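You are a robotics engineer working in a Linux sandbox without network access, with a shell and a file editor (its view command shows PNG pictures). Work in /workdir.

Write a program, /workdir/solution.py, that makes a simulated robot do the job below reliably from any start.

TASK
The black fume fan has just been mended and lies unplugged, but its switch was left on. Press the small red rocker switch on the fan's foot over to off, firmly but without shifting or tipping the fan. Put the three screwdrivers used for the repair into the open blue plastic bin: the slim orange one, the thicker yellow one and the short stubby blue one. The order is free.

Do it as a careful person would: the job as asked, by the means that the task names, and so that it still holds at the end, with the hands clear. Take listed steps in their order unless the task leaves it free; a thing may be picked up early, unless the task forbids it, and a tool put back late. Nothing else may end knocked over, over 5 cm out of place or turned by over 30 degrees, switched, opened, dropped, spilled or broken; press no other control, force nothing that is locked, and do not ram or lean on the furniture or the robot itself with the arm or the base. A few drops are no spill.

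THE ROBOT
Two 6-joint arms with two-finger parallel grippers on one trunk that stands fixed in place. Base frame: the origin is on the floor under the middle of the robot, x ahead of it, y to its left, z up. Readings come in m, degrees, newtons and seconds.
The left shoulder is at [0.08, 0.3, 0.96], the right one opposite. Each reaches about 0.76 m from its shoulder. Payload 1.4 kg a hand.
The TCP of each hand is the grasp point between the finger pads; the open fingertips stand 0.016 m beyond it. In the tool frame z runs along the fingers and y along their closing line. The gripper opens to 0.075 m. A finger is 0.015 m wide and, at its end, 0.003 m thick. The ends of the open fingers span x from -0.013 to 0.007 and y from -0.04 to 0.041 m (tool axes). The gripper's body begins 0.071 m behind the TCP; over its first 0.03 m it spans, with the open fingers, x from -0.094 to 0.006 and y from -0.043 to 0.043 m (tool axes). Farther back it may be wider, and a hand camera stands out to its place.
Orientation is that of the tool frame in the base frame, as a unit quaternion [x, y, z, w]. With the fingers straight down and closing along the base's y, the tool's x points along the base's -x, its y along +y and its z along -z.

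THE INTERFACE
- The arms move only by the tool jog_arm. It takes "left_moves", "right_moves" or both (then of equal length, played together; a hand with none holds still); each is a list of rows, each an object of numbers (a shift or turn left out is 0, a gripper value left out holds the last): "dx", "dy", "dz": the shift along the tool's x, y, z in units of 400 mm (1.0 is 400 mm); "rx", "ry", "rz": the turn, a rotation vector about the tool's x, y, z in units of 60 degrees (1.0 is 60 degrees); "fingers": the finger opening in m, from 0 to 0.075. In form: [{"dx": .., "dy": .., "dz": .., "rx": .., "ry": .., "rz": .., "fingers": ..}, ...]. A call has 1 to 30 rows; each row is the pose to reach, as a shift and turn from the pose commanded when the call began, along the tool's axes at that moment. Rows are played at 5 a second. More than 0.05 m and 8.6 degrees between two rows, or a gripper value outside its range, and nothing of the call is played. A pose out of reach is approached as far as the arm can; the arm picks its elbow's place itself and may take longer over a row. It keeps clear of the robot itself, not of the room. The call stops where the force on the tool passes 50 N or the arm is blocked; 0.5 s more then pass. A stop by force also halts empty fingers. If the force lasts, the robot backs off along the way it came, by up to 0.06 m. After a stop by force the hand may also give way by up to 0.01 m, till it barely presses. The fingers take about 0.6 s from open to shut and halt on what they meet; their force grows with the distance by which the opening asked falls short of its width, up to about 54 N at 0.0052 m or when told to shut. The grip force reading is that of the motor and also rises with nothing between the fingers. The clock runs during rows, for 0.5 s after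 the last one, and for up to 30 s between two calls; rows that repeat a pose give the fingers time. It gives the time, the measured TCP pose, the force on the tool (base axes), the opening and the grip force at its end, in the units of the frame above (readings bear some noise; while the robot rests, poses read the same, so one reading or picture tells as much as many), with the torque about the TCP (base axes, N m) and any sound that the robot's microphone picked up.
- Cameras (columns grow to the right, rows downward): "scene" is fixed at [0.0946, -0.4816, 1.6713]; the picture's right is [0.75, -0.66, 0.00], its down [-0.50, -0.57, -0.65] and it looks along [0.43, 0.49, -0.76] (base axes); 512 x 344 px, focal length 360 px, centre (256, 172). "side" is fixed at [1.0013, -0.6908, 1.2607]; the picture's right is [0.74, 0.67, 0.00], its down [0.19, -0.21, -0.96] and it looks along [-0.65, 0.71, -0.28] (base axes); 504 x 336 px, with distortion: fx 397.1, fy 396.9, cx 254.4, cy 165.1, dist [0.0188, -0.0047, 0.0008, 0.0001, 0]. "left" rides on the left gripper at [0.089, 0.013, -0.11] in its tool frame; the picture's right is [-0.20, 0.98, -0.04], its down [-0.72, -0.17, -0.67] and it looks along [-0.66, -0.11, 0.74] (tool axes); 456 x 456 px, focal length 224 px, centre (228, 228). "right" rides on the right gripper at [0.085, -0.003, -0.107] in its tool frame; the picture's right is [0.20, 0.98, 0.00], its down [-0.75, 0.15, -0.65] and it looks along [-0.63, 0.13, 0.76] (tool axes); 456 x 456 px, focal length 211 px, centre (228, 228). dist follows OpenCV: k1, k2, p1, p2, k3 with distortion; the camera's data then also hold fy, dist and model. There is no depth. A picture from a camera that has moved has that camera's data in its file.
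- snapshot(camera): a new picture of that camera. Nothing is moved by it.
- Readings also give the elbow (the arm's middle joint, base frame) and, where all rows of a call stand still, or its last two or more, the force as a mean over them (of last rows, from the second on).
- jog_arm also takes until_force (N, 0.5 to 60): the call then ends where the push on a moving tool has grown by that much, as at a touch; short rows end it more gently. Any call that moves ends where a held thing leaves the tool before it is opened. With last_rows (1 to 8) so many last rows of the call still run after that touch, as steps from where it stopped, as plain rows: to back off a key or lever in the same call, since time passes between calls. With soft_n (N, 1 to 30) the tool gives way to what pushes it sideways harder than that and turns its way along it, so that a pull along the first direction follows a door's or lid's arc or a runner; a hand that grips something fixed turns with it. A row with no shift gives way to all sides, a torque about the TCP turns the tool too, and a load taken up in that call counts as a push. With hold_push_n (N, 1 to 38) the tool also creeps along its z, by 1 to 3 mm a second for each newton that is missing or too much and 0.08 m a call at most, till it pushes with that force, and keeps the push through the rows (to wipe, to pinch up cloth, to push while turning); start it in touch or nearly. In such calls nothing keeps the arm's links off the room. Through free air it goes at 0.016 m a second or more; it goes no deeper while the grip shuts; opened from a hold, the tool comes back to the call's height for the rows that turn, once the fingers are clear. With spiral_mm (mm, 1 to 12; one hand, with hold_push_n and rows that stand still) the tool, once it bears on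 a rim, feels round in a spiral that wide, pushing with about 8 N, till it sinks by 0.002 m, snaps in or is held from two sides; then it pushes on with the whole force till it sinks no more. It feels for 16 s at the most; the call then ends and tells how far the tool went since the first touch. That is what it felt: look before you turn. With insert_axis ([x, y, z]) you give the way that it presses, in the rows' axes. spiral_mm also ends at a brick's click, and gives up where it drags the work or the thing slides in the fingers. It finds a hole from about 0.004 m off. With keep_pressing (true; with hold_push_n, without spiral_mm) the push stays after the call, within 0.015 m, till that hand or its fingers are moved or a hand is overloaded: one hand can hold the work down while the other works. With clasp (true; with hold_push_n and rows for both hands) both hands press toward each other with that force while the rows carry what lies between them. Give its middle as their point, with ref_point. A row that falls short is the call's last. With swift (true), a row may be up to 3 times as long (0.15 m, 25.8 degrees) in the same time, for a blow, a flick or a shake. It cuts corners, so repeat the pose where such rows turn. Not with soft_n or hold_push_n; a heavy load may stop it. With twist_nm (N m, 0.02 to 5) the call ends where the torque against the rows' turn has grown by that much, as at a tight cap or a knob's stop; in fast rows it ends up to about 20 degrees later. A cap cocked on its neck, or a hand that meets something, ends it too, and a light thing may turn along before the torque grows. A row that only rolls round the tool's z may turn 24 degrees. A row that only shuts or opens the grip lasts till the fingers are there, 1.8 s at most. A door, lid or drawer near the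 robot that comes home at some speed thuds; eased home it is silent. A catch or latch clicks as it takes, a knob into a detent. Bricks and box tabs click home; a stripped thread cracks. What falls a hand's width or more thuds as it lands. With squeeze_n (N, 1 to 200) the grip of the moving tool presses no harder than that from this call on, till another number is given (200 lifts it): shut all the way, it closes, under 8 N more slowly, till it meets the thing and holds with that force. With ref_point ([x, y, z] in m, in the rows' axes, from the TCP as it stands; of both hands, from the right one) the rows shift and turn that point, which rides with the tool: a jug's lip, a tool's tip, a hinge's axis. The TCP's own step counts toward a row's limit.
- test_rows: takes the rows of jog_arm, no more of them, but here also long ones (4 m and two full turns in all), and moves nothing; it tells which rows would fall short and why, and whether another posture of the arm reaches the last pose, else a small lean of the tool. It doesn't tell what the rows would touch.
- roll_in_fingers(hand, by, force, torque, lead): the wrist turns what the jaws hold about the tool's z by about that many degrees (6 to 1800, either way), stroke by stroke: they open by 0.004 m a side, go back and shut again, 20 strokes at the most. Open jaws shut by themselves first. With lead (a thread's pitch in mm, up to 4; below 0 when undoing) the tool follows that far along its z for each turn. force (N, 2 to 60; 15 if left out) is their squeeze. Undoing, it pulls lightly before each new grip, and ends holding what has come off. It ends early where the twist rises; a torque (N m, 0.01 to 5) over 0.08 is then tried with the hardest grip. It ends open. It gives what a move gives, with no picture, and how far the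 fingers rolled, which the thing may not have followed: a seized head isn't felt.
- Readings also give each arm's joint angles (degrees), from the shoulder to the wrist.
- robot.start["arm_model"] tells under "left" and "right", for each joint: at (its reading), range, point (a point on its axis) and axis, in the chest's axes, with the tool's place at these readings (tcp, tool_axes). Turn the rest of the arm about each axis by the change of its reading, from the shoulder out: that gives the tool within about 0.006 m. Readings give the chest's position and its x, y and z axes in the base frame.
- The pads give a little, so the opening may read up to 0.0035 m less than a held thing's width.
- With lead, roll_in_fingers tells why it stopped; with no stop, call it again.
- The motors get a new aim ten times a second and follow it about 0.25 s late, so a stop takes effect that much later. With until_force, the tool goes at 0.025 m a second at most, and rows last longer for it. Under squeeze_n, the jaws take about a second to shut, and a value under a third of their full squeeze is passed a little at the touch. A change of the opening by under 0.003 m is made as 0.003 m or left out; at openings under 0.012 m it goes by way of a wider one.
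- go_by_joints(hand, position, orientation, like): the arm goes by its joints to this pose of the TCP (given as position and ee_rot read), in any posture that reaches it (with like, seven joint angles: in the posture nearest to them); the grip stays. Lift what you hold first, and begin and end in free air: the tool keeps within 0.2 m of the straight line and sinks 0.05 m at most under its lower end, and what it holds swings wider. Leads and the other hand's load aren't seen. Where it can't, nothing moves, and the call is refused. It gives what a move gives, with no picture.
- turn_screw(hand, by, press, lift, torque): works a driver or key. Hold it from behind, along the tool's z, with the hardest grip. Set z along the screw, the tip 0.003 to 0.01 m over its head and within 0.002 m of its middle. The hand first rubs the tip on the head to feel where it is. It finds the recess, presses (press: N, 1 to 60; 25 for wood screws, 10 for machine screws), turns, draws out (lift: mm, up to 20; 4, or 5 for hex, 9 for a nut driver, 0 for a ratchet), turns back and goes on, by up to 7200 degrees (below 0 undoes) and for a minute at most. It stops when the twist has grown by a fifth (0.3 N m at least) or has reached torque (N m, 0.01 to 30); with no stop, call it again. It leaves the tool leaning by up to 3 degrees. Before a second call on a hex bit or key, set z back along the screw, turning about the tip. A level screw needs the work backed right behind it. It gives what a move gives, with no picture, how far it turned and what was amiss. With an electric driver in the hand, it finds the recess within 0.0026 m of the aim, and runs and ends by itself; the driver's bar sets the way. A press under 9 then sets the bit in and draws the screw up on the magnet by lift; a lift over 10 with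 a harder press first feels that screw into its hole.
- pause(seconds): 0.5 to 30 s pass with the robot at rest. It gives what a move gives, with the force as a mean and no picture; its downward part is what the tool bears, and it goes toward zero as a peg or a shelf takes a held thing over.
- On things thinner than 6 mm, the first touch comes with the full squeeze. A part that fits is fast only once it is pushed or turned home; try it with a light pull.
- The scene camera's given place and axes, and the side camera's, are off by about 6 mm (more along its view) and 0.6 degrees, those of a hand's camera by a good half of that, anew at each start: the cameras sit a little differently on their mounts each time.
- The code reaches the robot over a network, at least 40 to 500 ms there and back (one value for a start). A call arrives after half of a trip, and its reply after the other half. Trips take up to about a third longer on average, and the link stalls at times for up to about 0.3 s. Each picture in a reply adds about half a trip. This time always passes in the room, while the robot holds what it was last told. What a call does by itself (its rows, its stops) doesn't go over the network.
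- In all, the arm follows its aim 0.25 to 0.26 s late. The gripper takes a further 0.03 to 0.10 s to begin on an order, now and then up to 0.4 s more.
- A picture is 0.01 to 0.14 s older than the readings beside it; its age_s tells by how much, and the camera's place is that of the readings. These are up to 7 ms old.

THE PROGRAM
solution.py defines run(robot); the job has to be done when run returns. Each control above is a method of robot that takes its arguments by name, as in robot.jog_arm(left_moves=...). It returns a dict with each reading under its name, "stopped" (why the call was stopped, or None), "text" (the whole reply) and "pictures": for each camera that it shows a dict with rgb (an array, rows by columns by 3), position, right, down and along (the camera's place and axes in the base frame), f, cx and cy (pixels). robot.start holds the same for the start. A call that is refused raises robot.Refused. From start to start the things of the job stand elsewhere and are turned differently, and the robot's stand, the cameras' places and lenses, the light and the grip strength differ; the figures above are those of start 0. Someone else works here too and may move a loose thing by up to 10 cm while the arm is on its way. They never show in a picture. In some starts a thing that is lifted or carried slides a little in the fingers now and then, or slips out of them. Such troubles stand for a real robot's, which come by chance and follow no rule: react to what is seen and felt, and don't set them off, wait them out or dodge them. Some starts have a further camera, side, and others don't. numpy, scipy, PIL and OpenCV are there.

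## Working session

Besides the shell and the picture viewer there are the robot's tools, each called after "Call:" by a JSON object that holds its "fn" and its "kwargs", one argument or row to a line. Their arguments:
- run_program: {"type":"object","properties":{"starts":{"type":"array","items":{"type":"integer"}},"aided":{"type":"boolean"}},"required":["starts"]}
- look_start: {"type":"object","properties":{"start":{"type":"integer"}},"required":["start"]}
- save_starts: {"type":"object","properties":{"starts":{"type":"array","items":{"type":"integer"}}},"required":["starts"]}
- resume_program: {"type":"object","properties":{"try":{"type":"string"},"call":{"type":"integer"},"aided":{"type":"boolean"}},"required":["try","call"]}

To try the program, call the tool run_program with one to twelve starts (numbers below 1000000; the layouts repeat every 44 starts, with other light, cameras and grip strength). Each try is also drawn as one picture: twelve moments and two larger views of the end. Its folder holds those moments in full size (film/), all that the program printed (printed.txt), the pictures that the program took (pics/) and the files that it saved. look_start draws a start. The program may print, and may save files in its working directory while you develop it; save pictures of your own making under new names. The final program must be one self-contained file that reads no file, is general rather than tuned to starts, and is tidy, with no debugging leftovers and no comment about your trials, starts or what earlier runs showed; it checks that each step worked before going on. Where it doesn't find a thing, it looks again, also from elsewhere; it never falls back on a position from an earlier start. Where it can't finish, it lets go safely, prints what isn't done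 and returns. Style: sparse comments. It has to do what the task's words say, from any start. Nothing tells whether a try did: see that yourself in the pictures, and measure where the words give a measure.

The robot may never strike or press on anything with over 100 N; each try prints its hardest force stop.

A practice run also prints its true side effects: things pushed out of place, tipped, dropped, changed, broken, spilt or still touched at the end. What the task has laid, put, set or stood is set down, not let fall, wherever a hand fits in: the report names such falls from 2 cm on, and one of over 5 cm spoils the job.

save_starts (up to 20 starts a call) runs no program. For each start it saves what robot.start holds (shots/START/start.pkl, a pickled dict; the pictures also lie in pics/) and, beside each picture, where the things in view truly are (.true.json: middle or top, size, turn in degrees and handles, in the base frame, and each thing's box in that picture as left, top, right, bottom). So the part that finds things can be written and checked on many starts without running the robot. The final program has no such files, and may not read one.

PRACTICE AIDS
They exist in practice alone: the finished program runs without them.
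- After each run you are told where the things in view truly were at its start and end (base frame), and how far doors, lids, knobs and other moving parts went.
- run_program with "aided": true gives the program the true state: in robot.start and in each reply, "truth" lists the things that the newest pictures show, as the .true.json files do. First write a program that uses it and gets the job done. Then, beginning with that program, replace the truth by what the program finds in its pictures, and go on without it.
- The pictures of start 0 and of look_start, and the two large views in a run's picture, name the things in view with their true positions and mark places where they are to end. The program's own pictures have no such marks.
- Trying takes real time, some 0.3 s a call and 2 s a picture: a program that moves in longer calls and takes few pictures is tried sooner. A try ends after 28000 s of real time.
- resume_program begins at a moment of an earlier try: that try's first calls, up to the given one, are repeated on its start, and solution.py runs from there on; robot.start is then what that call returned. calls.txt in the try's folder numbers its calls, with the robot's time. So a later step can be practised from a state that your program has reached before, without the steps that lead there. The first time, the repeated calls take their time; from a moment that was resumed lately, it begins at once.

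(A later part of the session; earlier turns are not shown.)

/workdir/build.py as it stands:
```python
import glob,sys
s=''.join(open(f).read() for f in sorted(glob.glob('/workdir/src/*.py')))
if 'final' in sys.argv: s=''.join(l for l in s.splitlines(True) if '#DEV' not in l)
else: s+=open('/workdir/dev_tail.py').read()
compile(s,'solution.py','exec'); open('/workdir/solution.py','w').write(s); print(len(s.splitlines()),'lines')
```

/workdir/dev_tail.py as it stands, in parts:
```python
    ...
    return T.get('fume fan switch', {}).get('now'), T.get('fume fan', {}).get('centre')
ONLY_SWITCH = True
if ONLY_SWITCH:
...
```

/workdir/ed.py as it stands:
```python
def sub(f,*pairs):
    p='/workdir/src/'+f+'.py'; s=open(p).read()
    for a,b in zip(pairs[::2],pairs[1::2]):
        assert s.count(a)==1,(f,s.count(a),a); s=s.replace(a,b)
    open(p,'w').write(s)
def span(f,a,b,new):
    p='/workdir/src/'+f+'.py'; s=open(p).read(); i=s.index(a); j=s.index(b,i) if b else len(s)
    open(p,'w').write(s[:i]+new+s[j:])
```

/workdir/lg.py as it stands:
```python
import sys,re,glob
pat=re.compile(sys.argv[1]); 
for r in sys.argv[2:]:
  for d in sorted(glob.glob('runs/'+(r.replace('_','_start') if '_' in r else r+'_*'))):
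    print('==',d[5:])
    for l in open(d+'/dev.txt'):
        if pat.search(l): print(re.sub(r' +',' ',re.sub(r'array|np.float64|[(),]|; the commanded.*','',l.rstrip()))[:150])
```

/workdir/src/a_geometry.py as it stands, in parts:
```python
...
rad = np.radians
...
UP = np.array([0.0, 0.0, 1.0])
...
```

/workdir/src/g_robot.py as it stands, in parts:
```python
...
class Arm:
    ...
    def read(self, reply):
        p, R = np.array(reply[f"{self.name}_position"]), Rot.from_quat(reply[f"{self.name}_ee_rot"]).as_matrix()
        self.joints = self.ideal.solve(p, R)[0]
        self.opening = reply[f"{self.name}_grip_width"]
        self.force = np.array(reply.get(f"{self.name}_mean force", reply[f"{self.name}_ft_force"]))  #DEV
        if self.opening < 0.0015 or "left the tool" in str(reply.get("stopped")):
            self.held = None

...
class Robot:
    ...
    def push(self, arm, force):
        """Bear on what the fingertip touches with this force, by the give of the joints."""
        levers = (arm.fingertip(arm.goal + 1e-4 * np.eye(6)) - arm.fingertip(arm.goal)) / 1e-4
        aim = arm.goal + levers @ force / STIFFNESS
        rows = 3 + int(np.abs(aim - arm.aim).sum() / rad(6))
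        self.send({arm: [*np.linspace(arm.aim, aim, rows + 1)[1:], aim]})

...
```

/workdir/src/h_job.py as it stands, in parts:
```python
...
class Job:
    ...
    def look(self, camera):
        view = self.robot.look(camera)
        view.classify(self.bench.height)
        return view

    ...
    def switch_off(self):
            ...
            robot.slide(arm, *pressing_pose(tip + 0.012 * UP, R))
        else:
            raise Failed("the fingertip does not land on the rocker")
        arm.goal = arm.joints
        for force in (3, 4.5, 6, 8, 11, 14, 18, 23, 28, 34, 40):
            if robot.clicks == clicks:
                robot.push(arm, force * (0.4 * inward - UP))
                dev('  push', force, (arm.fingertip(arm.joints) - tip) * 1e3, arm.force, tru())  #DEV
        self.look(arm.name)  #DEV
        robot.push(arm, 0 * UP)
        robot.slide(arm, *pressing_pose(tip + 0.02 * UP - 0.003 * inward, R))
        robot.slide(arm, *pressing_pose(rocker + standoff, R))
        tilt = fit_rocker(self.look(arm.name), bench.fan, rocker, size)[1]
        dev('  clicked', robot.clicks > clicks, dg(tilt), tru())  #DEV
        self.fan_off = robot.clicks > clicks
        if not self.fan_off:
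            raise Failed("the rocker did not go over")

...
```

View /workdir/v/a.png

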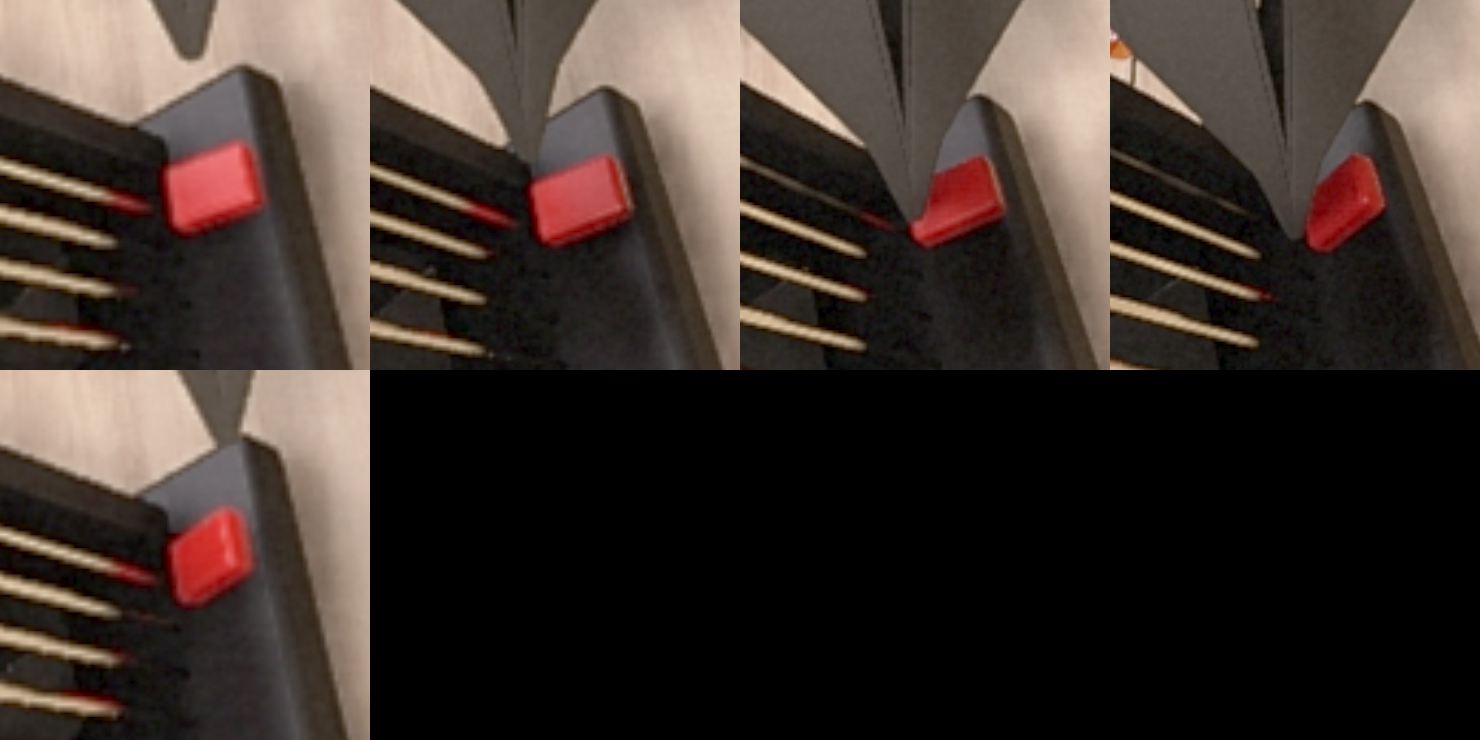

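```bash
cd /workdir && python - <<'E'
from ed import sub, span
sub('h_job',"self.fan_off = robot.clicks > clicks","self.fan_off = tilt < rad(5 if robot.clicks > clicks else -5)",
"""        self.look(arm.name)  #DEV
        robot.push(arm, 0 * UP)""","""        robot.push(arm, 0 * UP)""")
s=open('dev_tail.py').read().replace("ONLY_SWITCH = True","ONLY_SWITCH = False"); open('dev_tail.py','w').write(s)
E
python build.py
```

```text
1773 lines
```

Call:
{"fn": "run_program", "kwargs": {
  "starts": [1,9,11,14,16,0],
  "aided": true
}}

```text
start 1: the program ran to its end; ended at 544 s after 280 calls; force stops 0; side effects: none; picture: runs/020_start1/film.png
truly, at the start (base frame, m): fume fan switch middle [0.517, 0.278, 0.883], turned to 12.0 degrees (shut -12.0, open 12.0); fume fan middle [0.543, 0.335, 0.933], turned -79.0 degrees; flat screwdriver middle [0.667, 0.081, 0.863], turned 75.0 degrees; knob bin middle [0.599, -0.205, 0.918], turned 161.0 degrees; stubby screwdriver middle [0.567, 0.038, 0.871], turned 85.0 degrees; cross-head screwdriver middle [0.683, -0.017, 0.87], turned 5.0 degrees; fan rotor middle [0.543, 0.335, 0.94], turned to -0.0 degrees (shut 0.0, open 360.0); fume fan cord middle [0.602, 0.388, 0.922]; fume fan plug middle [0.619, 0.417, 0.876], turned -81.0 degrees; bass neck middle [0.696, 0.729, 0.876], turned -85.0 degrees
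truly, at the end (base frame, m): fume fan switch middle [0.518, 0.279, 0.883], turned to -12.0 degrees (shut -12.0, open 12.0); fume fan middle [0.543, 0.335, 0.933], turned -79.0 degrees; flat screwdriver middle [0.605, -0.195, 0.876], turned -124.0 degrees; knob bin middle [0.597, -0.207, 0.918], turned 162.0 degrees; stubby screwdriver middle [0.596, -0.256, 0.875], turned 70.0 degrees; cross-head screwdriver middle [0.64, -0.208, 0.876], turned 80.0 degrees; fan rotor middle [0.543, 0.335, 0.94], turned to -0.0 degrees (shut 0.0, open 360.0); fume fan cord middle [0.602, 0.388, 0.923]; fume fan plug middle [0.619, 0.417, 0.876], turned -81.0 degrees
truly, parts that move: fume fan switch turns from -12 (shut) to 12 (open) degrees: 12 at the start, -12 to 12 on the way, -12 at the end; fan rotor turns from 0 (shut) to 360 (open) degrees: -0 at the start, -0 to -0 on the way, -0 at the end; range dial turns from 0 (shut) to 240 (open) degrees: 0 at the start, 0 to 0 on the way, 0 at the end; zero knob turns from -120 (shut) to 120 (open) degrees: -0 at the start, -0 to -0 on the way, -0 at the end

start 9: the program ran to its end; ended at 520 s after 216 calls; force stops 0; side effects: flat screwdriver was let fall 3 cm into its place; picture: runs/020_start9/film.png
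truly, at the start (base frame, m): fume fan middle [0.58, 0.203, 0.835], turned -94.0 degrees; flat screwdriver middle [0.572, -0.037, 0.771], turned -71.0 degrees; knob bin middle [0.638, -0.344, 0.821], turned -156.0 degrees; stubby screwdriver middle [0.649, 0.021, 0.78], turned 176.0 degrees; cross-head screwdriver middle [0.708, -0.075, 0.777], turned 6.0 degrees; fan rotor middle [0.579, 0.203, 0.841], turned to 0.0 degrees (shut 0.0, open 360.0); barrel knob middle [0.578, -0.29, 0.774], turned -62.0 degrees; dome knob middle [0.596, -0.329, 0.777], turned 79.0 degrees; skirted knob middle [0.606, -0.282, 0.775], turned -109.0 degrees; fume fan plug middle [0.627, 0.353, 0.784], turned -63.0 degrees; fume fan cord middle [0.633, 0.263, 0.791]; barrel knob middle [0.627, -0.324, 0.774], turned 32.0 degrees; dome knob middle [0.645, -0.271, 0.777], turned -156.0 degrees; dome knob middle [0.647, -0.36, 0.777], turned 173.0 degrees; skirted knob middle [0.658, -0.307, 0.775], turned -15.0 degrees; barrel knob middle [0.671, -0.34, 0.774], turned 126.0 degrees
truly, at the end (base frame, m): fume fan switch middle [0.544, 0.159, 0.789], turned to -12.0 degrees (shut -12.0, open 12.0); fume fan middle [0.58, 0.203, 0.835], turned -94.0 degrees; flat screwdriver middle [0.652, -0.31, 0.789], turned -75.0 degrees; knob bin middle [0.637, -0.341, 0.821], turned -155.0 degrees; stubby screwdriver middle [0.662, -0.363, 0.784], turned 122.0 degrees; cross-head screwdriver middle [0.639, -0.338, 0.786], turned -72.0 degrees; fan rotor middle [0.579, 0.203, 0.841], turned to -0.0 degrees (shut 0.0, open 360.0)
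truly, parts that move: fan rotor turns from 0 (shut) to 360 (open) degrees: 0 at the start, 0 to 0 on the way, -0 at the end; fume fan switch turns from -12 (shut) to 12 (open) degrees: 12 at the start, -12 to 12 on the way, -12 at the end; range dial turns from 0 (shut) to 240 (open) degrees: 0 at the start, 0 to 0 on the way, 0 at the end

start 11: the program ran to its end; ended at 664 s after 339 calls; force stops 0; side effects: stubby screwdriver was let fall 3 cm into its place; picture: runs/020_start11/film.png
truly, at the start (base frame, m): fume fan switch middle [0.573, 0.146, 0.783], turned to 12.0 degrees (shut -12.0, open 12.0); fume fan middle [0.607, 0.191, 0.831], turned -88.0 degrees; flat screwdriver middle [0.787, 0.003, 0.763], turned 10.0 degrees; knob bin middle [0.58, -0.38, 0.811], turned -3.0 degrees; stubby screwdriver middle [0.512, 0.052, 0.771], turned 33.0 degrees; cross-head screwdriver middle [0.634, -0.096, 0.767], turned 2.0 degrees; barrel knob middle [0.547, -0.368, 0.766], turned -81.0 degrees; skirted knob middle [0.544, -0.403, 0.766], turned 138.0 degrees; dome knob middle [0.579, -0.362, 0.769], turned -34.0 degrees; dome knob middle [0.539, -0.44, 0.769], turned -3.0 degrees; barrel knob middle [0.58, -0.402, 0.766], turned -175.0 degrees; fan rotor middle [0.607, 0.191, 0.838], turned to 0.0 degrees (shut 0.0, open 360.0); fume fan plug middle [0.622, 0.315, 0.777], turned -89.0 degrees; dome knob middle [0.612, -0.412, 0.769], turned -128.0 degrees; fume fan cord middle [0.653, 0.247, 0.799]; black test lead middle [0.75, -0.154, 0.784]
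truly, at the end (base frame, m): fume fan switch middle [0.574, 0.146, 0.783], turned to -12.0 degrees (shut -12.0, open 12.0); fume fan middle [0.607, 0.191, 0.831], turned -88.0 degrees; flat screwdriver middle [0.82, -0.007, 0.763], turned 10.0 degrees; knob bin middle [0.579, -0.379, 0.811], turned -3.0 degrees; stubby screwdriver middle [0.609, -0.325, 0.774], turned 91.0 degrees; cross-head screwdriver middle [0.531, -0.362, 0.773], turned -101.0 degrees; skirted knob middle [0.543, -0.402, 0.766], turned 138.0 degrees; dome knob middle [0.538, -0.439, 0.769], turned -3.0 degrees; barrel knob middle [0.554, -0.37, 0.766], turned -81.0 degrees; dome knob middle [0.574, -0.364, 0.769], turned -35.0 degrees; barrel knob middle [0.579, -0.401, 0.766], turned -175.0 degrees
truly, parts that move: fume fan switch turns from -12 (shut) to 12 (open) degrees: 12 at the start, -12 to 12 on the way, -12 at the end; fan rotor turns from 0 (shut) to 360 (open) degrees: 0 at the start, 0 to 0 on the way, 0 at the end; range dial turns from 0 (shut) to 240 (open) degrees: 0 at the start, 0 to 0 on the way, 0 at the end
Not done: put the orange screwdriver into the bin (the orange screwdriver is not between the fingers).

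start 14: the program ran to its end; ended at 401 s after 200 calls; force stops 0; side effects: none; picture: runs/020_start14/film.png
truly, at the start (base frame, m): fume fan switch middle [0.604, 0.163, 0.801], turned to 12.0 degrees (shut -12.0, open 12.0); fume fan middle [0.636, 0.208, 0.846], turned -90.0 degrees; flat screwdriver middle [0.682, 0.037, 0.784], turned -116.0 degrees; knob bin middle [0.592, -0.279, 0.833], turned 2.0 degrees; stubby screwdriver middle [0.538, -0.023, 0.791], turned 25.0 degrees; cross-head screwdriver middle [0.699, -0.079, 0.79], turned 4.0 degrees; skirted knob middle [0.559, -0.305, 0.787], turned 143.0 degrees; dome knob middle [0.558, -0.341, 0.789], turned 2.0 degrees; barrel knob middle [0.56, -0.27, 0.787], turned -76.0 degrees; dome knob middle [0.59, -0.261, 0.789], turned -29.0 degrees; barrel knob middle [0.594, -0.301, 0.787], turned -170.0 degrees; skirted knob middle [0.598, -0.346, 0.787], turned 49.0 degrees; dome knob middle [0.625, -0.308, 0.789], turned -123.0 degrees; skirted knob middle [0.626, -0.261, 0.787], turned 18.0 degrees; barrel knob middle [0.626, -0.35, 0.787], turned 96.0 degrees; fume fan plug middle [0.633, 0.33, 0.794], turned -74.0 degrees
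truly, at the end (base frame, m): fume fan switch middle [0.605, 0.163, 0.801], turned to -12.0 degrees (shut -12.0, open 12.0); fume fan middle [0.636, 0.208, 0.846], turned -90.0 degrees; flat screwdriver middle [0.62, -0.298, 0.794], turned 90.0 degrees; knob bin middle [0.592, -0.279, 0.833], turned 2.0 degrees; stubby screwdriver middle [0.605, -0.236, 0.795], turned -83.0 degrees; cross-head screwdriver middle [0.601, -0.289, 0.801], turned -85.0 degrees; dome knob middle [0.557, -0.342, 0.789], turned 2.0 degrees; skirted knob middle [0.559, -0.305, 0.787], turned 143.0 degrees; barrel knob middle [0.56, -0.27, 0.787], turned -76.0 degrees; skirted knob middle [0.579, -0.336, 0.787], turned 49.0 degrees
truly, parts that move: fume fan switch turns from -12 (shut) to 12 (open) degrees: 12 at the start, -12 to 12 on the way, -12 at the end; fan rotor turns from 0 (shut) to 360 (open) degrees: 0 at the start, 0 to 0 on the way, 0 at the end

start 16: the program ran to its end; ended at 566 s after 279 calls; force stops 0; side effects: none; picture: runs/020_start16/film.png
truly, at the start (base frame, m): fume fan switch middle [0.605, 0.163, 0.873], turned to 12.0 degrees (shut -12.0, open 12.0); fume fan middle [0.638, 0.216, 0.921], turned -89.0 degrees; flat screwdriver middle [0.656, 0.0, 0.853], turned 169.0 degrees; knob bin middle [0.551, -0.341, 0.906], turned -107.0 degrees; stubby screwdriver middle [0.515, 0.117, 0.862], turned -165.0 degrees; cross-head screwdriver middle [0.693, -0.068, 0.86], turned 2.0 degrees; barrel knob middle [0.468, -0.352, 0.857], turned -13.0 degrees; skirted knob middle [0.482, -0.324, 0.857], turned -60.0 degrees; dome knob middle [0.5, -0.285, 0.86], turned -107.0 degrees; dome knob middle [0.511, -0.365, 0.86],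 turned 128.0 degrees; barrel knob middle [0.528, -0.335, 0.857], turned 81.0 degrees; skirted knob middle [0.536, -0.299, 0.857], turned 34.0 degrees; fan rotor middle [0.638, 0.216, 0.928], turned to 0.0 degrees (shut 0.0, open 360.0); skirted knob middle [0.556, -0.381, 0.857], turned -91.0 degrees; barrel knob middle [0.57, -0.311, 0.857], turned 175.0 degrees; fume fan cord middle [0.662, 0.312, 0.879]
truly, at the end (base frame, m): fume fan switch middle [0.605, 0.164, 0.873], turned to -12.0 degrees (shut -12.0, open 12.0); fume fan middle [0.638, 0.216, 0.921], turned -89.0 degrees; flat screwdriver middle [0.535, -0.358, 0.874], turned -19.0 degrees; knob bin middle [0.551, -0.341, 0.906], turned -107.0 degrees; stubby screwdriver middle [0.585, -0.374, 0.866], turned 173.0 degrees; cross-head screwdriver middle [0.559, -0.33, 0.865], turned 177.0 degrees; barrel knob middle [0.467, -0.354, 0.857], turned -13.0 degrees; skirted knob middle [0.482, -0.323, 0.857], turned -60.0 degrees; dome knob middle [0.5, -0.285, 0.86], turned -107.0 degrees; dome knob middle [0.511, -0.366, 0.86], turned 128.0 degrees; barrel knob middle [0.528, -0.335, 0.857], turned 81.0 degrees; skirted knob middle [0.536, -0.299, 0.857], turned 34.0 degrees; skirted knob middle [0.556, -0.381, 0.857], turned -91.0 degrees; dome knob middle [0.567, -0.351, 0.86], turned -137.0 degrees; barrel knob middle [0.568, -0.303, 0.857], turned 176.0 degrees; fan rotor middle [0.638, 0.216, 0.928], turned to -0.0 degrees (shut 0.0, open 360.0)
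truly, parts that move: fume fan switch turns from -12 (shut) to 12 (open) degrees: 12 at the start, -12 to 12 on the way, -12 at the end; fan rotor turns from 0 (shut) to 360 (open) degrees: 0 at the start, 0 to 0 on the way, -0 at the end

start 0: the program ran to its end; ended at 529 s after 234 calls; force stops 0; side effects: none; picture: runs/020_start0/film.png
truly, at the start (base frame, m): fume fan switch middle [0.531, 0.237, 0.863], turned to 12.0 degrees (shut -12.0, open 12.0); fume fan middle [0.563, 0.287, 0.913], turned -85.0 degrees; flat screwdriver middle [0.611, 0.118, 0.843], turned 165.0 degrees; knob bin middle [0.584, -0.298, 0.893], turned 93.0 degrees; stubby screwdriver middle [0.526, 0.014, 0.852], turned 33.0 degrees; cross-head screwdriver middle [0.668, -0.104, 0.851], turned 1.0 degrees; fan rotor middle [0.563, 0.287, 0.92], turned to 0.0 degrees (shut 0.0, open 360.0); fume fan cord middle [0.642, 0.27, 0.877]; fume fan plug middle [0.646, 0.32, 0.856], turned -89.0 degrees; dome knob middle [0.566, -0.301, 0.85], turned 62.0 degrees; skirted knob middle [0.565, -0.264, 0.846], turned 109.0 degrees; barrel knob middle [0.576, -0.331, 0.846], turned 15.0 degrees; barrel knob middle [0.607, -0.295, 0.846], turned -79.0 degrees; skirted knob middle [0.611, -0.331, 0.846], turned -126.0 degrees; dome knob middle [0.613, -0.263, 0.85], turned -32.0 degrees; dome knob middle [0.649, -0.331, 0.85], turned 93.0 degrees
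truly, at the end (base frame, m): fume fan switch middle [0.532, 0.237, 0.863], turned to -12.0 degrees (shut -12.0, open 12.0); fume fan middle [0.563, 0.287, 0.913], turned -85.0 degrees; flat screwdriver middle [0.59, -0.324, 0.854], turned -164.0 degrees; knob bin middle [0.584, -0.298, 0.893], turned 93.0 degrees; stubby screwdriver middle [0.541, -0.312, 0.855], turned 2.0 degrees; cross-head screwdriver middle [0.571, -0.275, 0.854], turned 1.0 degrees; fan rotor middle [0.563, 0.287, 0.92], turned to 0.0 degrees (shut 0.0, open 360.0); barrel knob middle [0.573, -0.332, 0.846], turned 14.0 degrees; barrel knob middle [0.607, -0.295, 0.846], turned -79.0 degrees; skirted knob middle [0.613, -0.337, 0.846], turned -127.0 degrees; fume fan cord middle [0.642, 0.27, 0.877]; dome knob middle [0.613, -0.263, 0.85], turned -32.0 degrees; fume fan plug middle [0.646, 0.32, 0.856], turned -88.0 degrees
truly, parts that move: fume fan switch turns from -12 (shut) to 12 (open) degrees: 12 at the start, -12 to 12 on the way, -12 at the end; fan rotor turns from 0 (shut) to 360 (open) degrees: 0 at the start, 0 to 0 on the way, 0 at the end
```

```bash
cd /workdir && python lg.py '^(?!.*(lower|touch|push))' 020_11 | cut -c1-150; python lg.py '^(?!.*(lower|touch|push))' 020_9 | cut -c1-150
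```

```text
== 020_start11
[19] seen stubby 0.81 [483. 39.] 34
[19] seen yellow 0.77 [576. -98.] 1
[19] seen orange 0.75 [731. -7.] 11
[19] press left 0.0 36
[22] rocker 13 [16.6 8.9 3. ] 12.0 [0.607 0.191 0.831]
[31] tip [ 0.6 -0.7 -0.9] miss [0.8 0. 0. ] h 30.1 10.9 [0.607 0.191 0.831]
[35] !! heard click
[39] clicked True -11 -12.0 [0.607 0.191 0.831]
[45] bin [-2.8 1.3] 4 0.94
[45] knobs 12
[45] stubby direct 4.6 0.25 15 13 0 ideal 2.5 -15 0 easy left 0.0 0.25 0 0 180
[47] aim 0.93 [ 3.8 5.4 -0.8] -3 89
[51] aim 0.85 [-1.3 -1.1 -0.1] 0 86
[57] rise -2.3 0.7
[57] aim 0.83 [ 2.8 3.7 -4.8] 0 92
[59] grip 33.8 slack 0.9 miss [-3.1 -2.4 1.9] [1. 0.4 4.6]
[62] hold 33.6 0.8 0.94 [-8.5 -0.1 30.6]
[62] berth 15.1 -0.9 1.0 147 7 -9 -18
[65] hold 33.6 0.9 0.98 [0.1 1.7 5.7]
[65] bin [-3.3 0.9] -6 0.99
[72] down 56 [ 2.4 -1.5 5.1] 33.6
[76] hold 33.6 0.7 0.93 [-5.3 6.1 13.5]
[81] bin [-1.1 -1.9] -3 0.98
[82] hold 33.6 0.59 0.99 [ 0.4 -0.3 2.6]
[82] berth 21.0 -1.0 0.8 155 25 -10 -20
[85] hold 33.6 0.9 0.98 [ 0. -0.2 -8.5]
[85] bin [8.2 4.9] 0 1.0
[93] down 39 [ 3.2 -1.5 3.9] 33.6
[97] hold 33.6 0.9 0.98 [ 0. -2.1 -9.8]
[102] bin [ 2.7 -1.7] 1 0.97
[103] hold 33.6 1.0 1.0 [ 0.2 -0. 0. ]
[103] berth 24.5 -0.2 0.7 168 25 -21 11
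[106] hold 33.6 0.59 0.9 [ 2.6 -0.1 2.7]
[106] bin [12.3 25. ] -2 1.0
[106] berth 28.6 -1.0 0.8 161 25 -14 12
[109] hold 33.6 0.9 0.98 [ -0.2 0.1 -12.8]
[109] bin [7.3 7.2] -2 1.0
[117] down -1 [ 0.1 -1.1 -0.8] 33.6
[126] bin [-2.2 2.8] -1 0.98
[126] stowed stubby 0.33 [-11.6 -68.2 -31.7]
[126] yellow direct 20.1 0.24 33 8 0 ideal 17.9 20 180 easy right 0.2 0.15 15 1 0
[128] aim 0.8 [-7.5 -1.6 -0.7] -1 165
[132] aim 0.75 [-0.3 -0.2 -2.4] 0 153
[140] rise -5.8 -2.8
[140] aim 0.75 [ 2.7 0.5 -4.6] -1 160
[142] grip 28.5 slack 2.9 miss [0.2 0. 1.1] [2.3 0.3 3.5]
[145] hold 28.3 0.53 0.67 [-11.9 5.7 15.4]
[145] berth 20.5 -0.7 -0.6 -5 14 -8 -4
[148] hold 28.3 0.95 0.96 [ 4.1 -0.4 -0.3]
[148] bin [-3.2 -2. ] 0 0.98
[156] down 3 [ 0.3 -0.3 3. ] 28.3
[166] bin [2. 1.7] 0 0.99
[166] stowed yellow 0.74 [-19.8 10.4 -24. ]
[166] orange direct 2500.1 0.15 45 18 0 ideal 10.6 -10 0 easy right 10.9 0.13 48 23 -10
[169] aim 0.93 [ 0.8 -0.4 -0.5] -1 156
[173] aim 0.7 [-1.2 0.2 2.4] 0 150
[177] rise 4.2 7.2
[177] aim 0.72 [-2.9 -0.6 3.1] 0 142
[179] grip 0.0 slack -18.8 miss [3.2 0.6 4.2] [1.5 0.3 1.5]
[180] FAILED the orange screwdriver is not between the fingers
[192] seen orange 0.67 [762. -11.] 2
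[192] orange direct 9726.0 0.15 45 18 0 ideal 10.1 -10 0 easy right 23.1 0.08 47 35 -15
[195] aim 0.89 [-6.7 -3. -0.5] 2 151
[199] aim 0.66 [2.3 1. 1.6] 0 149
[203] rise 5.2 8.2
[203] aim 0.75 [-5. 0.2 3.8] 0 148
[211] rise -0.9 7.4
[211] aim 0.74 [-0.3 -0. -1.6] 0 142
[213] grip 0.0 slack -18.4 miss [0.9 0.6 6.6] [2.9 0.4 5. ]
[214] FAILED the orange screwdriver is not between the fingers
[226] seen orange 0.69 [765. -13.] 9
[226] orange direct 11522.2 0.15 45 18 0 ideal 10.3 -6 0 easy right 24.9 0.11 54 -35 33
[228] aim 0.87 [-5.7 -4.2 -0.5] -1 151
[232] aim 0.74 [-13.8 -10.2 7.5] 0 140
[236] rise 4.2 7.2
[236] aim 0.64 [3.1 2.7 5.7] 0 141
[238] grip 0.0 slack -18.8 miss [-3.1 -1.8 7.4] [3.2 0.9 5. ]
[239] FAILED the orange screwdriver is not between the fingers
[251] seen orange 0.71 [763. -15.] 7
[251] orange direct 10244.4 0.15 45 18 0 ideal 10.2 -9 0 easy right 23.8 0.08 48 35 -19
[253] aim 0.93 [-5.9 -0.9 -0.5] 3 155
[257] aim 0.81 [-1.8 1.9 3.7] 1 148
[263] rise 7.9 10.9
[263] aim 0.83 [-7.6 -0.3 5.5] 0 147
[271] rise -4.0 6.9
[271] aim 0.85 [ 2. 0. -2.7] 0 142
[273] grip 0.0 slack -18.4 miss [-0.6 0.2 7.1] [ 0.9 0. -1.5]
[274] FAILED the orange screwdriver is not between the fingers
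[286] seen orange 0.71 [765. -14.] 8
[286] orange direct 11184.3 0.15 45 18 0 ideal 10.7 -9 0 easy right 24.6 0.11 54 -35 32
[288] aim 0.86 [-6.4 -4.2 -0.5] -1 153
[292] aim 0.71 [-14.4 -10. 7.5] 0 140
[296] rise 7.0 10.0
[296] aim 0.68 [-1.7 -1.3 8.5] 1 143
[298] grip 0.0 slack -18.8 miss [4.4 2.5 6.9] [-2.2 0.4 -5.1]
[299] FAILED the orange screwdriver is not between the fingers
[311] seen orange 0.7 [762. -15.] 7
[311] orange direct 9828.1 0.15 45 18 0 ideal 9.8 -7 0 easy right 23.7 0.12 54 -35 32
[313] aim 0.86 [-3.6 -2.9 -0.5] 0 153
[317] aim 0.66 [-11.4 -8.2 7.5] 4 157
[323] rise 5.7 8.7
[323] aim 0.63 [1.7 0.3 7.2] 0 160
[325] grip 0.5 slack -18.4 miss [1.2 0.8 7.1] [-0.2 1.9 -1.5]
[326] FAILED the orange screwdriver is not between the fingers
[338] seen orange 0.71 [763. -15.] 7
== 020_start9
[19] seen stubby 0.81 [678. 24.] 174
[19] seen yellow 0.76 [670. -74.] 6
[19] seen orange 0.85 [566. 7.] -73
[19] press left 0.0 36
[22] rocker 18 [14.7 8.6 2.9] 12.0 [0.58 0.203 0.835]
[29] !! heard click
[30] tip [ 2.3 -1. -5.1] miss [-0.6 1.7 0. ] h 25.9 -12.0 [0.58 0.203 0.835]
[34] clicked True -7 -12.0 [0.58 0.203 0.835]
[40] bin [-0.4 1.1] 1 1.0
[40] knobs 13
[40] stubby direct 817.4 0.28 45 18 180 ideal 9.5 -10 0 easy left 2.8 0.28 46 -7 176
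[44] aim 0.95 [-9.8 -0.3 -0.8] -2 92
[48] aim 0.91 [ 3.3 -0.3 -4.3] 0 94
[57] rise -4.3 -1.3
[57] aim 0.9 [ 1. -0.5 -5.8] 0 90
[59] grip 33.8 slack 1.7 miss [-0.5 0.9 1. ] [ 1.4 -0.2 3.5]
[62] hold 33.4 1.0 1.0 [-0.1 -0. -0.3]
[62] spot 3.1 0.55 -0.12 120 -10
[67] down 6 [ 0.2 -1.3 6.1] 33.4
[71] stubby direct 9.9 0.25 40 2 180 ideal 9.6 34 180 easy right 0.0 0.23 -4 -1 0
[74] aim 0.92 [ 9.8 -2.9 -0.8] 6 88
[78] aim 0.92 [ 0.6 -0.2 0.2] 2 93
[83] rise 2.4 5.4
[83] aim 0.91 [-1.3 1.6 1.9] 0 93
[85] grip 33.4 slack 0.5 miss [-2. -2.3 0.2] [-0.3 -0.2 2.9]
[88] hold 31.7 0.72 0.82 [ 0.2 0. -10.1]
[88] berth 8.3 -0.6 -0.4 9 6 -18 -5
[90] hold 31.7 0.88 0.95 [-4.7 6.9 -3.8]
[90] bin [ 12.8 -25. ] -4 0.98
[95] bin [ 0.2 -0.2] 0 0.99
[96] hold 31.7 0.83 0.9 [-9.9 0.3 1.6]
[96] berth 8.3 -0.6 -0.4 10 6 -17 -2
[98] hold 31.7 0.88 0.96 [-4.5 6.9 -4. ]
[98] bin [ 13.4 -25. ] -4 0.98
[106] down -2 [-3.8 -0.1 -2.2] 31.7
[116] bin [-1.1 -2.5] 0 0.99
[116] stowed stubby 0.42 [-88.7 118.7 -9.3]
[116] yellow direct 17.2 0.20 41 0 0 ideal 12.1 3 0 easy right 1.3 0.15 39 1 1
[118] aim 0.9 [ 6.5 2.2 -0.7] 0 162
[122] aim 0.69 [-0. 0.1 0.3] -1 158
[126] rise 2.8 5.8
[126] aim 0.66 [-3. -1. 2.6] 1 154
[128] grip 27.9 slack 1.9 miss [3.5 0.5 0.2] [2. 0.7 3.2]
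[131] hold 27.7 0.36 0.61 [-19. -2. 2.2]
[131] spot 2.1 0.55 -0.14 -81 -3
[136] down 7 [ 1. -2.2 7.3] 27.5
[140] yellow direct 17.2 0.21 2 10 0 ideal 14.9 36 0 easy right 0.0 0.26 0 0 0
[142] aim 0.66 [ 4.9 7. -0.7] -3 161
[146] aim 0.67 [-0.3 0.5 -0.9] 0 162
[151] rise 1.7 4.7
[151] aim 0.65 [ 0.2 0.1 -0.3] 0 160
[153] grip 28.1 slack 2.1 miss [-0. -0.3 1.4] [-0.5 0.9 3.8]
[156] hold 27.3 0.79 0.96 [-4.4 0.9 -1.2]
[156] berth 13.0 0.5 -0.5 177 -21 24 3
[158] hold 27.3 0.81 0.88 [0.1 2.4 0.6]
[158] bin [-3.3 6.5] 0 0.98
[166] down -1 [-2.9 -0.5 -0.6] 27.3
[175] bin [0.7 2.5] 0 0.99
[175] stowed yellow 0.62 [ -2.2 2.3 -20.1]
[175] orange direct 17.4 0.29 12 18 0 ideal 14.2 17 0 easy left 0.6 0.15 25 3 1
[177] aim 0.91 [-4.6 -1.7 -0.5] 2 155
[181] aim 0.93 [0.9 1.3 0.8] 0 159
[188] rise 3.0 6.0
[188] aim 0.96 [-1.2 1.8 2.5] 0 151
[190] grip 17.0 slack 0.7 miss [3. 0.5 2.5] [4.2 3.1 3.7]
[193] hold 16.8 0.92 0.99 [-2.3 0. 0.8]
[193] berth 12.9 0.9 -0.5 173 -23 22 8
[195] hold 16.8 0.66 0.79 [27.9 2.2 22.2]
[195] bin [-7.5 6.5] -1 0.99
[195] berth 13.7 0.3 -0.8 187 1 23 -1
[198] hold 16.6 0.81 0.83 [-10.5 -0.2 -0.1]
[198] bin [0. 0.3] 0 1.0
[206] down 1 [ 0.6 -3.2 1.4] 16.2
[215] bin [-0.5 3. ] 1 0.99
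[215] stowed orange 0.74 [ -3.5 23.7 -42.6]
```

```bash
cd /workdir && for s in 1 16 0 14; do python lg.py 'FAIL|!!|direct|stowed|grip|down|hold|clicked|MOVED' 020_$s | cut -c1-130; done
```

```text
== 020_start1
[32] !! heard click
[36] clicked True -12 -12.0 [0.543 0.335 0.933]
[42] stubby direct 53.1 0.27 22 -18 0 ideal 4.5 3 0 easy left 0.4 0.28 -19 -3 2
[49] FAILED the stubby screwdriver is not where it was
[62] stubby direct 6.1 0.26 13 -5 0 ideal 4.5 -6 0 easy left 0.1 0.26 -9 0 -4
[77] grip 33.8 slack 1.2 miss [-3.2 1.1 0.7] [-1.2 -1.4 3.5]
[80] hold 33.1 0.98 1.0 [1.1 0. 0. ]
[85] hold 33.1 0.52 0.73 [ 4. -2.2 -17.5]
[93] down 1 [-1.6 0.1 1.2] 33.1
[102] stowed stubby 0.38 [-24.7 151.7 8.3]
[102] yellow direct 29.8 0.20 40 0 0 ideal 14.5 39 180 easy right 2.2 0.14 42 -6 -1
[124] grip 24.5 slack -1.5 miss [1.3 0.2 0.9] [1.1 1.8 3.7]
[127] hold 24.1 0.31 0.62 [-3.4 -0.2 -4.9]
[133] down 14 [ 4.4 -0.8 4.5] 24.1
[137] yellow direct 18.0 0.31 14 -11 180 ideal 13.1 -20 0 easy left 0.1 0.15 9 0 0
[155] grip 26.4 slack 1.8 miss [ 4.2 -2.9 2.3] [1.8 1.6 4.2]
[158] hold 26.0 0.94 0.96 [-0.5 -0.4 -0.3]
[161] hold 25.8 0.84 0.87 [-12.4 -0.2 4.2]
[168] hold 25.8 0.84 0.9 [-1.6 -4.2 4.6]
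[170] hold 25.6 0.87 0.91 [-3.8 0.1 2.3]
[178] down -7 [-2.4 -0.5 -7.1] 25.6
[188] stowed yellow 0.66 [ 14.9 -2.8 -24.5]
[188] orange direct 753.8 0.15 43 -18 0 ideal 7.0 -23 0 easy left 6.0 0.19 -27 -20 18
[209] grip 16.7 slack -1.6 miss [-0. 1.3 4.2] [ 4.5 -0.7 5.4]
[212] hold 16.3 0.78 0.97 [ 3.6 -2.6 -0.2]
[218] down 12 [ 2.9 -1.2 2.4] 16.1
[222] orange direct 10.4 0.17 43 -7 180 ideal 8.2 -20 0 easy left 0.0 0.15 7 0 -1
[246] grip 20.7 slack 2.2 miss [ 1.3 -1.3 0.9] [-0.3 -0.1 3.9]
[249] hold 20.7 0.96 0.99 [-4.2 0.1 -3. ]
[251] hold 20.7 0.9 0.94 [ 0.6 -1.7 1.3]
[257] hold 20.7 0.61 0.83 [ 4.3 -0.2 13.5]
[259] hold 20.5 0.71 0.95 [ -3.1 0. -11.9]
[262] hold 20.5 0.92 0.95 [-2.2 -2. -3.8]
[270] down 1 [-1.1 0.3 0.6] 20.5
[279] stowed orange 0.47 [-40.7 11.9 -13.5]
== 020_start16
[38] !! heard click
[42] clicked True -13 -12.0 [0.638 0.216 0.921]
[48] stubby direct 4.7 0.25 43 8 180 ideal 3.6 30 180 easy left 0.3 0.28 18 1 179
[62] grip 32.7 slack -0.2 miss [-0.3 -1.2 1.1] [0.3 0.4 4.2]
[65] hold 32.1 0.77 0.84 [ -8.7 -0.3 -12.7]
[69] hold 31.3 0.83 0.94 [ 0.4 -1.3 7.4]
[75] hold 31.3 0.84 0.92 [-0.4 -0.5 7.4]
[77] hold 31.3 0.8 0.92 [-3.6 -0.3 6.9]
[81] hold 31.3 0.91 1.0 [-0. -0.1 0.5]
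[89] down 5 [-1.4 -0.5 4.6] 31.3
[98] stowed stubby 0.42 [-93.7 56.7 -15.5]
[98] yellow direct 11.9 0.15 36 3 0 ideal 6.6 40 180 easy right 1.1 0.15 36 1 1
[121] grip 25.9 slack -0.1 miss [5.8 1.2 0.1] [0.1 0.2 3.4]
[124] hold 25.7 0.99 0.99 [ 1.2 0. -1.2]
[129] down 8 [-1.6 -1.4 8.1] 25.7
[133] yellow direct 7.0 0.19 39 -2 180 ideal 7.0 31 180 easy right 0.0 0.22 0 0 0
[147] grip 25.1 slack -0.9 miss [2.4 1.4 0.3] [-0.5 -0.8 3.1]
[149] !! stopped stopped in row 6 right hand: the held thing left the tool
[149] FAILED stopped in row 6 right hand: the held thing left the tool
[161] yellow direct 7.3 0.18 37 -1 180 ideal 6.5 44 180 easy right 0.0 0.22 0 0 0
[175] grip 26.5 slack 0.5 miss [ 2.2 -0.2 0. ] [-4.3 -0.1 3. ]
[178] hold 25.9 0.87 0.98 [-1.3 -0.1 9.6]
[181] hold 25.9 0.82 0.98 [ 0. -0.7 9.3]
[186] hold 25.9 0.94 0.95 [ 0.2 -0.1 0.3]
[194] down -3 [-3.3 1.1 -3.7] 25.9
[203] stowed yellow 0.71 [ 7.6 -5.1 -17.7]
[203] orange direct 34.8 0.33 45 18 180 ideal 8.2 14 0 easy left 3.8 0.35 49 -10 177
[222] grip 16.5 slack 1.3 miss [ 3.1 -0.2 1.5] [ 3. -0.1 3.2]
[225] hold 16.2 0.68 0.88 [-10.1 -4. 1.1]
[232] down 8 [ 1.8 -2.4 7.8] 16.2
[236] orange direct 8.0 0.19 15 -11 0 ideal 7.3 1 0 easy right 0.1 0.15 13 -1 -1
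[255] grip 19.4 slack 1.0 miss [-5.2 2.2 1.4] [-0.8 2.9 3.9]
[258] hold 19.4 0.92 0.93 [-1.5 -0.2 15.7]
[261] hold 19.2 0.93 0.94 [-0.2 0.2 2. ]
[269] down 0 [-2.9 1. -0.2] 19.2
[278] stowed orange 0.68 [ 2.6 4. -14.8]
== 020_start0
[27] !! heard click
[32] clicked True -10 -12.0 [0.563 0.287 0.913]
[38] stubby direct 6.2 0.28 21 5 0 ideal 4.9 39 180 easy left 0.0 0.22 -2 1 180
[44] FAILED the stubby screwdriver is not where it was
[56] stubby direct 6.2 0.27 19 0 0 ideal 4.7 41 180 easy right 0.0 0.24 0 0 0
[69] grip 32.5 slack 0.0 miss [2.8 1. 0. ] [-0.3 0.2 4. ]
[72] hold 32.5 0.87 0.99 [2.6 2.8 0.8]
[74] hold 32.5 0.49 0.88 [18.1 -4.1 35. ]
[78] down 10 [-2.7 -1.1 10.3] 32.5
[82] stubby direct 4.8 0.25 12 -7 0 ideal 4.7 34 180 easy right 0.0 0.24 0 0 0
[94] grip 33.3 slack 0.4 miss [ 2.4 -1.1 1.1] [ 0.6 -0.9 3.3]
[97] hold 32.9 0.9 0.99 [-0.7 2.9 0.8]
[99] hold 32.9 0.55 0.71 [ 15.4 -5. -20.5]
[107] down 1 [-0. 1.2 1. ] 32.9
[116] stowed stubby 0.39 [106.6 9.5 -18.7]
[116] yellow direct 11.5 0.15 27 8 0 ideal 8.4 -13 0 easy right 0.8 0.15 31 0 1
[139] grip 25.2 slack -0.8 miss [-1.1 -1.8 1.2] [3.2 0.5 3.1]
[142] hold 24.5 0.9 0.94 [-8. 2.6 19.5]
[145] hold 24.5 0.86 0.95 [-12.1 0.1 22. ]
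[153] down -2 [-0.7 0.2 -2.4] 24.5
[162] stowed yellow 0.45 [ -1.8 5. -30.4]
[162] orange direct 6511.8 0.33 45 18 180 ideal 12.1 41 180 easy left 0.8 0.33 31 0 180
[178] grip 17.1 slack 1.6 miss [3.9 0.4 0. ] [-0.3 -0.3 3.6]
[181] hold 16.4 0.86 0.98 [ 2.1 1.6 -3. ]
[186] down 2 [-0.6 -2.2 2.3] 16.4
[190] orange direct 7.7 0.20 36 2 180 ideal 8.2 30 180 easy left 0.0 0.31 -2 1 0
[203] grip 19.2 slack 0.9 miss [-4.1 -0.3 0.3] [-0.9 -1. 4.2]
[206] hold 18.2 0.95 0.98 [-3.6 -0. -2.1]
[208] hold 18.2 0.98 0.99 [ 0.2 0.3 -0.2]
[214] hold 18.2 0.91 0.92 [-32.1 -0.1 5.7]
[216] hold 18.2 0.96 0.98 [ 0.2 0.5 -0.1]
[224] down 1 [-0.6 0. 1.4] 18.2
[233] stowed orange 0.58 [ -8.2 -6.8 -21.9]
== 020_start14
[43] !! heard click
[47] clicked True -12 -12.0 [0.636 0.208 0.846]
[53] stubby direct 4.2 0.24 17 6 0 ideal 2.9 -2 0 easy left 0.2 0.23 -9 3 178
[68] grip 31.9 slack -1.1 miss [ 0.6 -0.1 0.9] [-0.2 -0.1 4.5]
[71] hold 31.5 0.91 0.98 [1.9 2.1 7.7]
[74] hold 31.5 0.53 0.75 [ 12.5 -1. -28.4]
[82] down 6 [2.2 0.4 6.4] 31.5
[92] stowed stubby 0.46 [-68.5 -73.9 7.5]
[92] yellow direct 18.7 0.15 33 4 0 ideal 15.9 1 0 easy right 1.0 0.15 34 1 1
[109] grip 26.2 slack 0.2 miss [-0.6 0.6 0.5] [0.2 0. 3.1]
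[112] hold 25.8 0.92 0.94 [ 4.7 2.7 -0. ]
[115] hold 25.8 0.99 0.99 [-0.1 0.8 1. ]
[123] down -7 [-3.6 0.2 -7. ] 25.8
[133] stowed yellow 0.5 [ 2.4 -2.3 -32.3]
[133] orange direct 7749.0 0.33 45 -18 180 ideal 9.8 -10 0 easy left 9.7 0.33 -27 24 -25
[147] grip 14.4 slack -1.0 miss [0.3 2. 5. ] [ 4.4 -2.7 2.4]
[150] hold 13.7 0.48 0.79 [-20.9 0.2 -27.7]
[155] down 13 [-1.5 0.4 2.5] 13.7
[159] orange direct 10.7 0.33 21 -10 180 ideal 9.5 -9 0 easy left 0.0 0.26 0 0 180
[175] grip 16.0 slack 0.5 miss [1.1 0.8 1.3] [2.1 1.3 5.3]
[178] hold 14.8 0.74 0.84 [ 0.3 -1.9 -0.8]
[181] hold 14.8 0.81 0.91 [-0.7 1.5 31.1]
[189] down 2 [-0.2 0.8 2.3] 14.8
[199] stowed orange 0.63 [10.4 -2. -3.2]
```

```bash
cd /workdir && export OMP_NUM_THREADS=1; cat lk.py; python lk.py 020_11:57,62,65,72,76,85,93,117,145,148 020_9:131,193,195,198,206 020_0:74 | cut -c1-200
```

```text
from dev import *
ims=[]
for arg in sys.argv[1:]:
  run,ns=arg.split(':'); R=[tuple(map(int,(x+'-'+x).split('-')[:2])) for x in ns.split(',')]
  for l in looks(run.replace('_','_start'),lambda l:any(a<=l['n']<=b for a,b in R)):
    v=l['view']; B=l['bench']
    if B is None: ims.append(full(v,f"{l['n']}",300)); continue
    D=list(B.lying.values())+[d.carried(*B.bin.frame) for d in B.stowed.values()]
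    if v.arm and v.arm.held: D.append(v.arm.held.carried(v.tcp,v.tool))
    ims.append(full(v,f"{run} {l['n']} {l['tag'].split('/')[-1]}",300,[B.bin],[d.at([0,d.kind.collar,1]) for d in D if (d.handle-v.eye)@v.axes[:,2]>.05],pts=[B.switch]+([] if B.knobs is None else list(B.content()[0][0]))))
show(ims,min(5,len(ims)))
```

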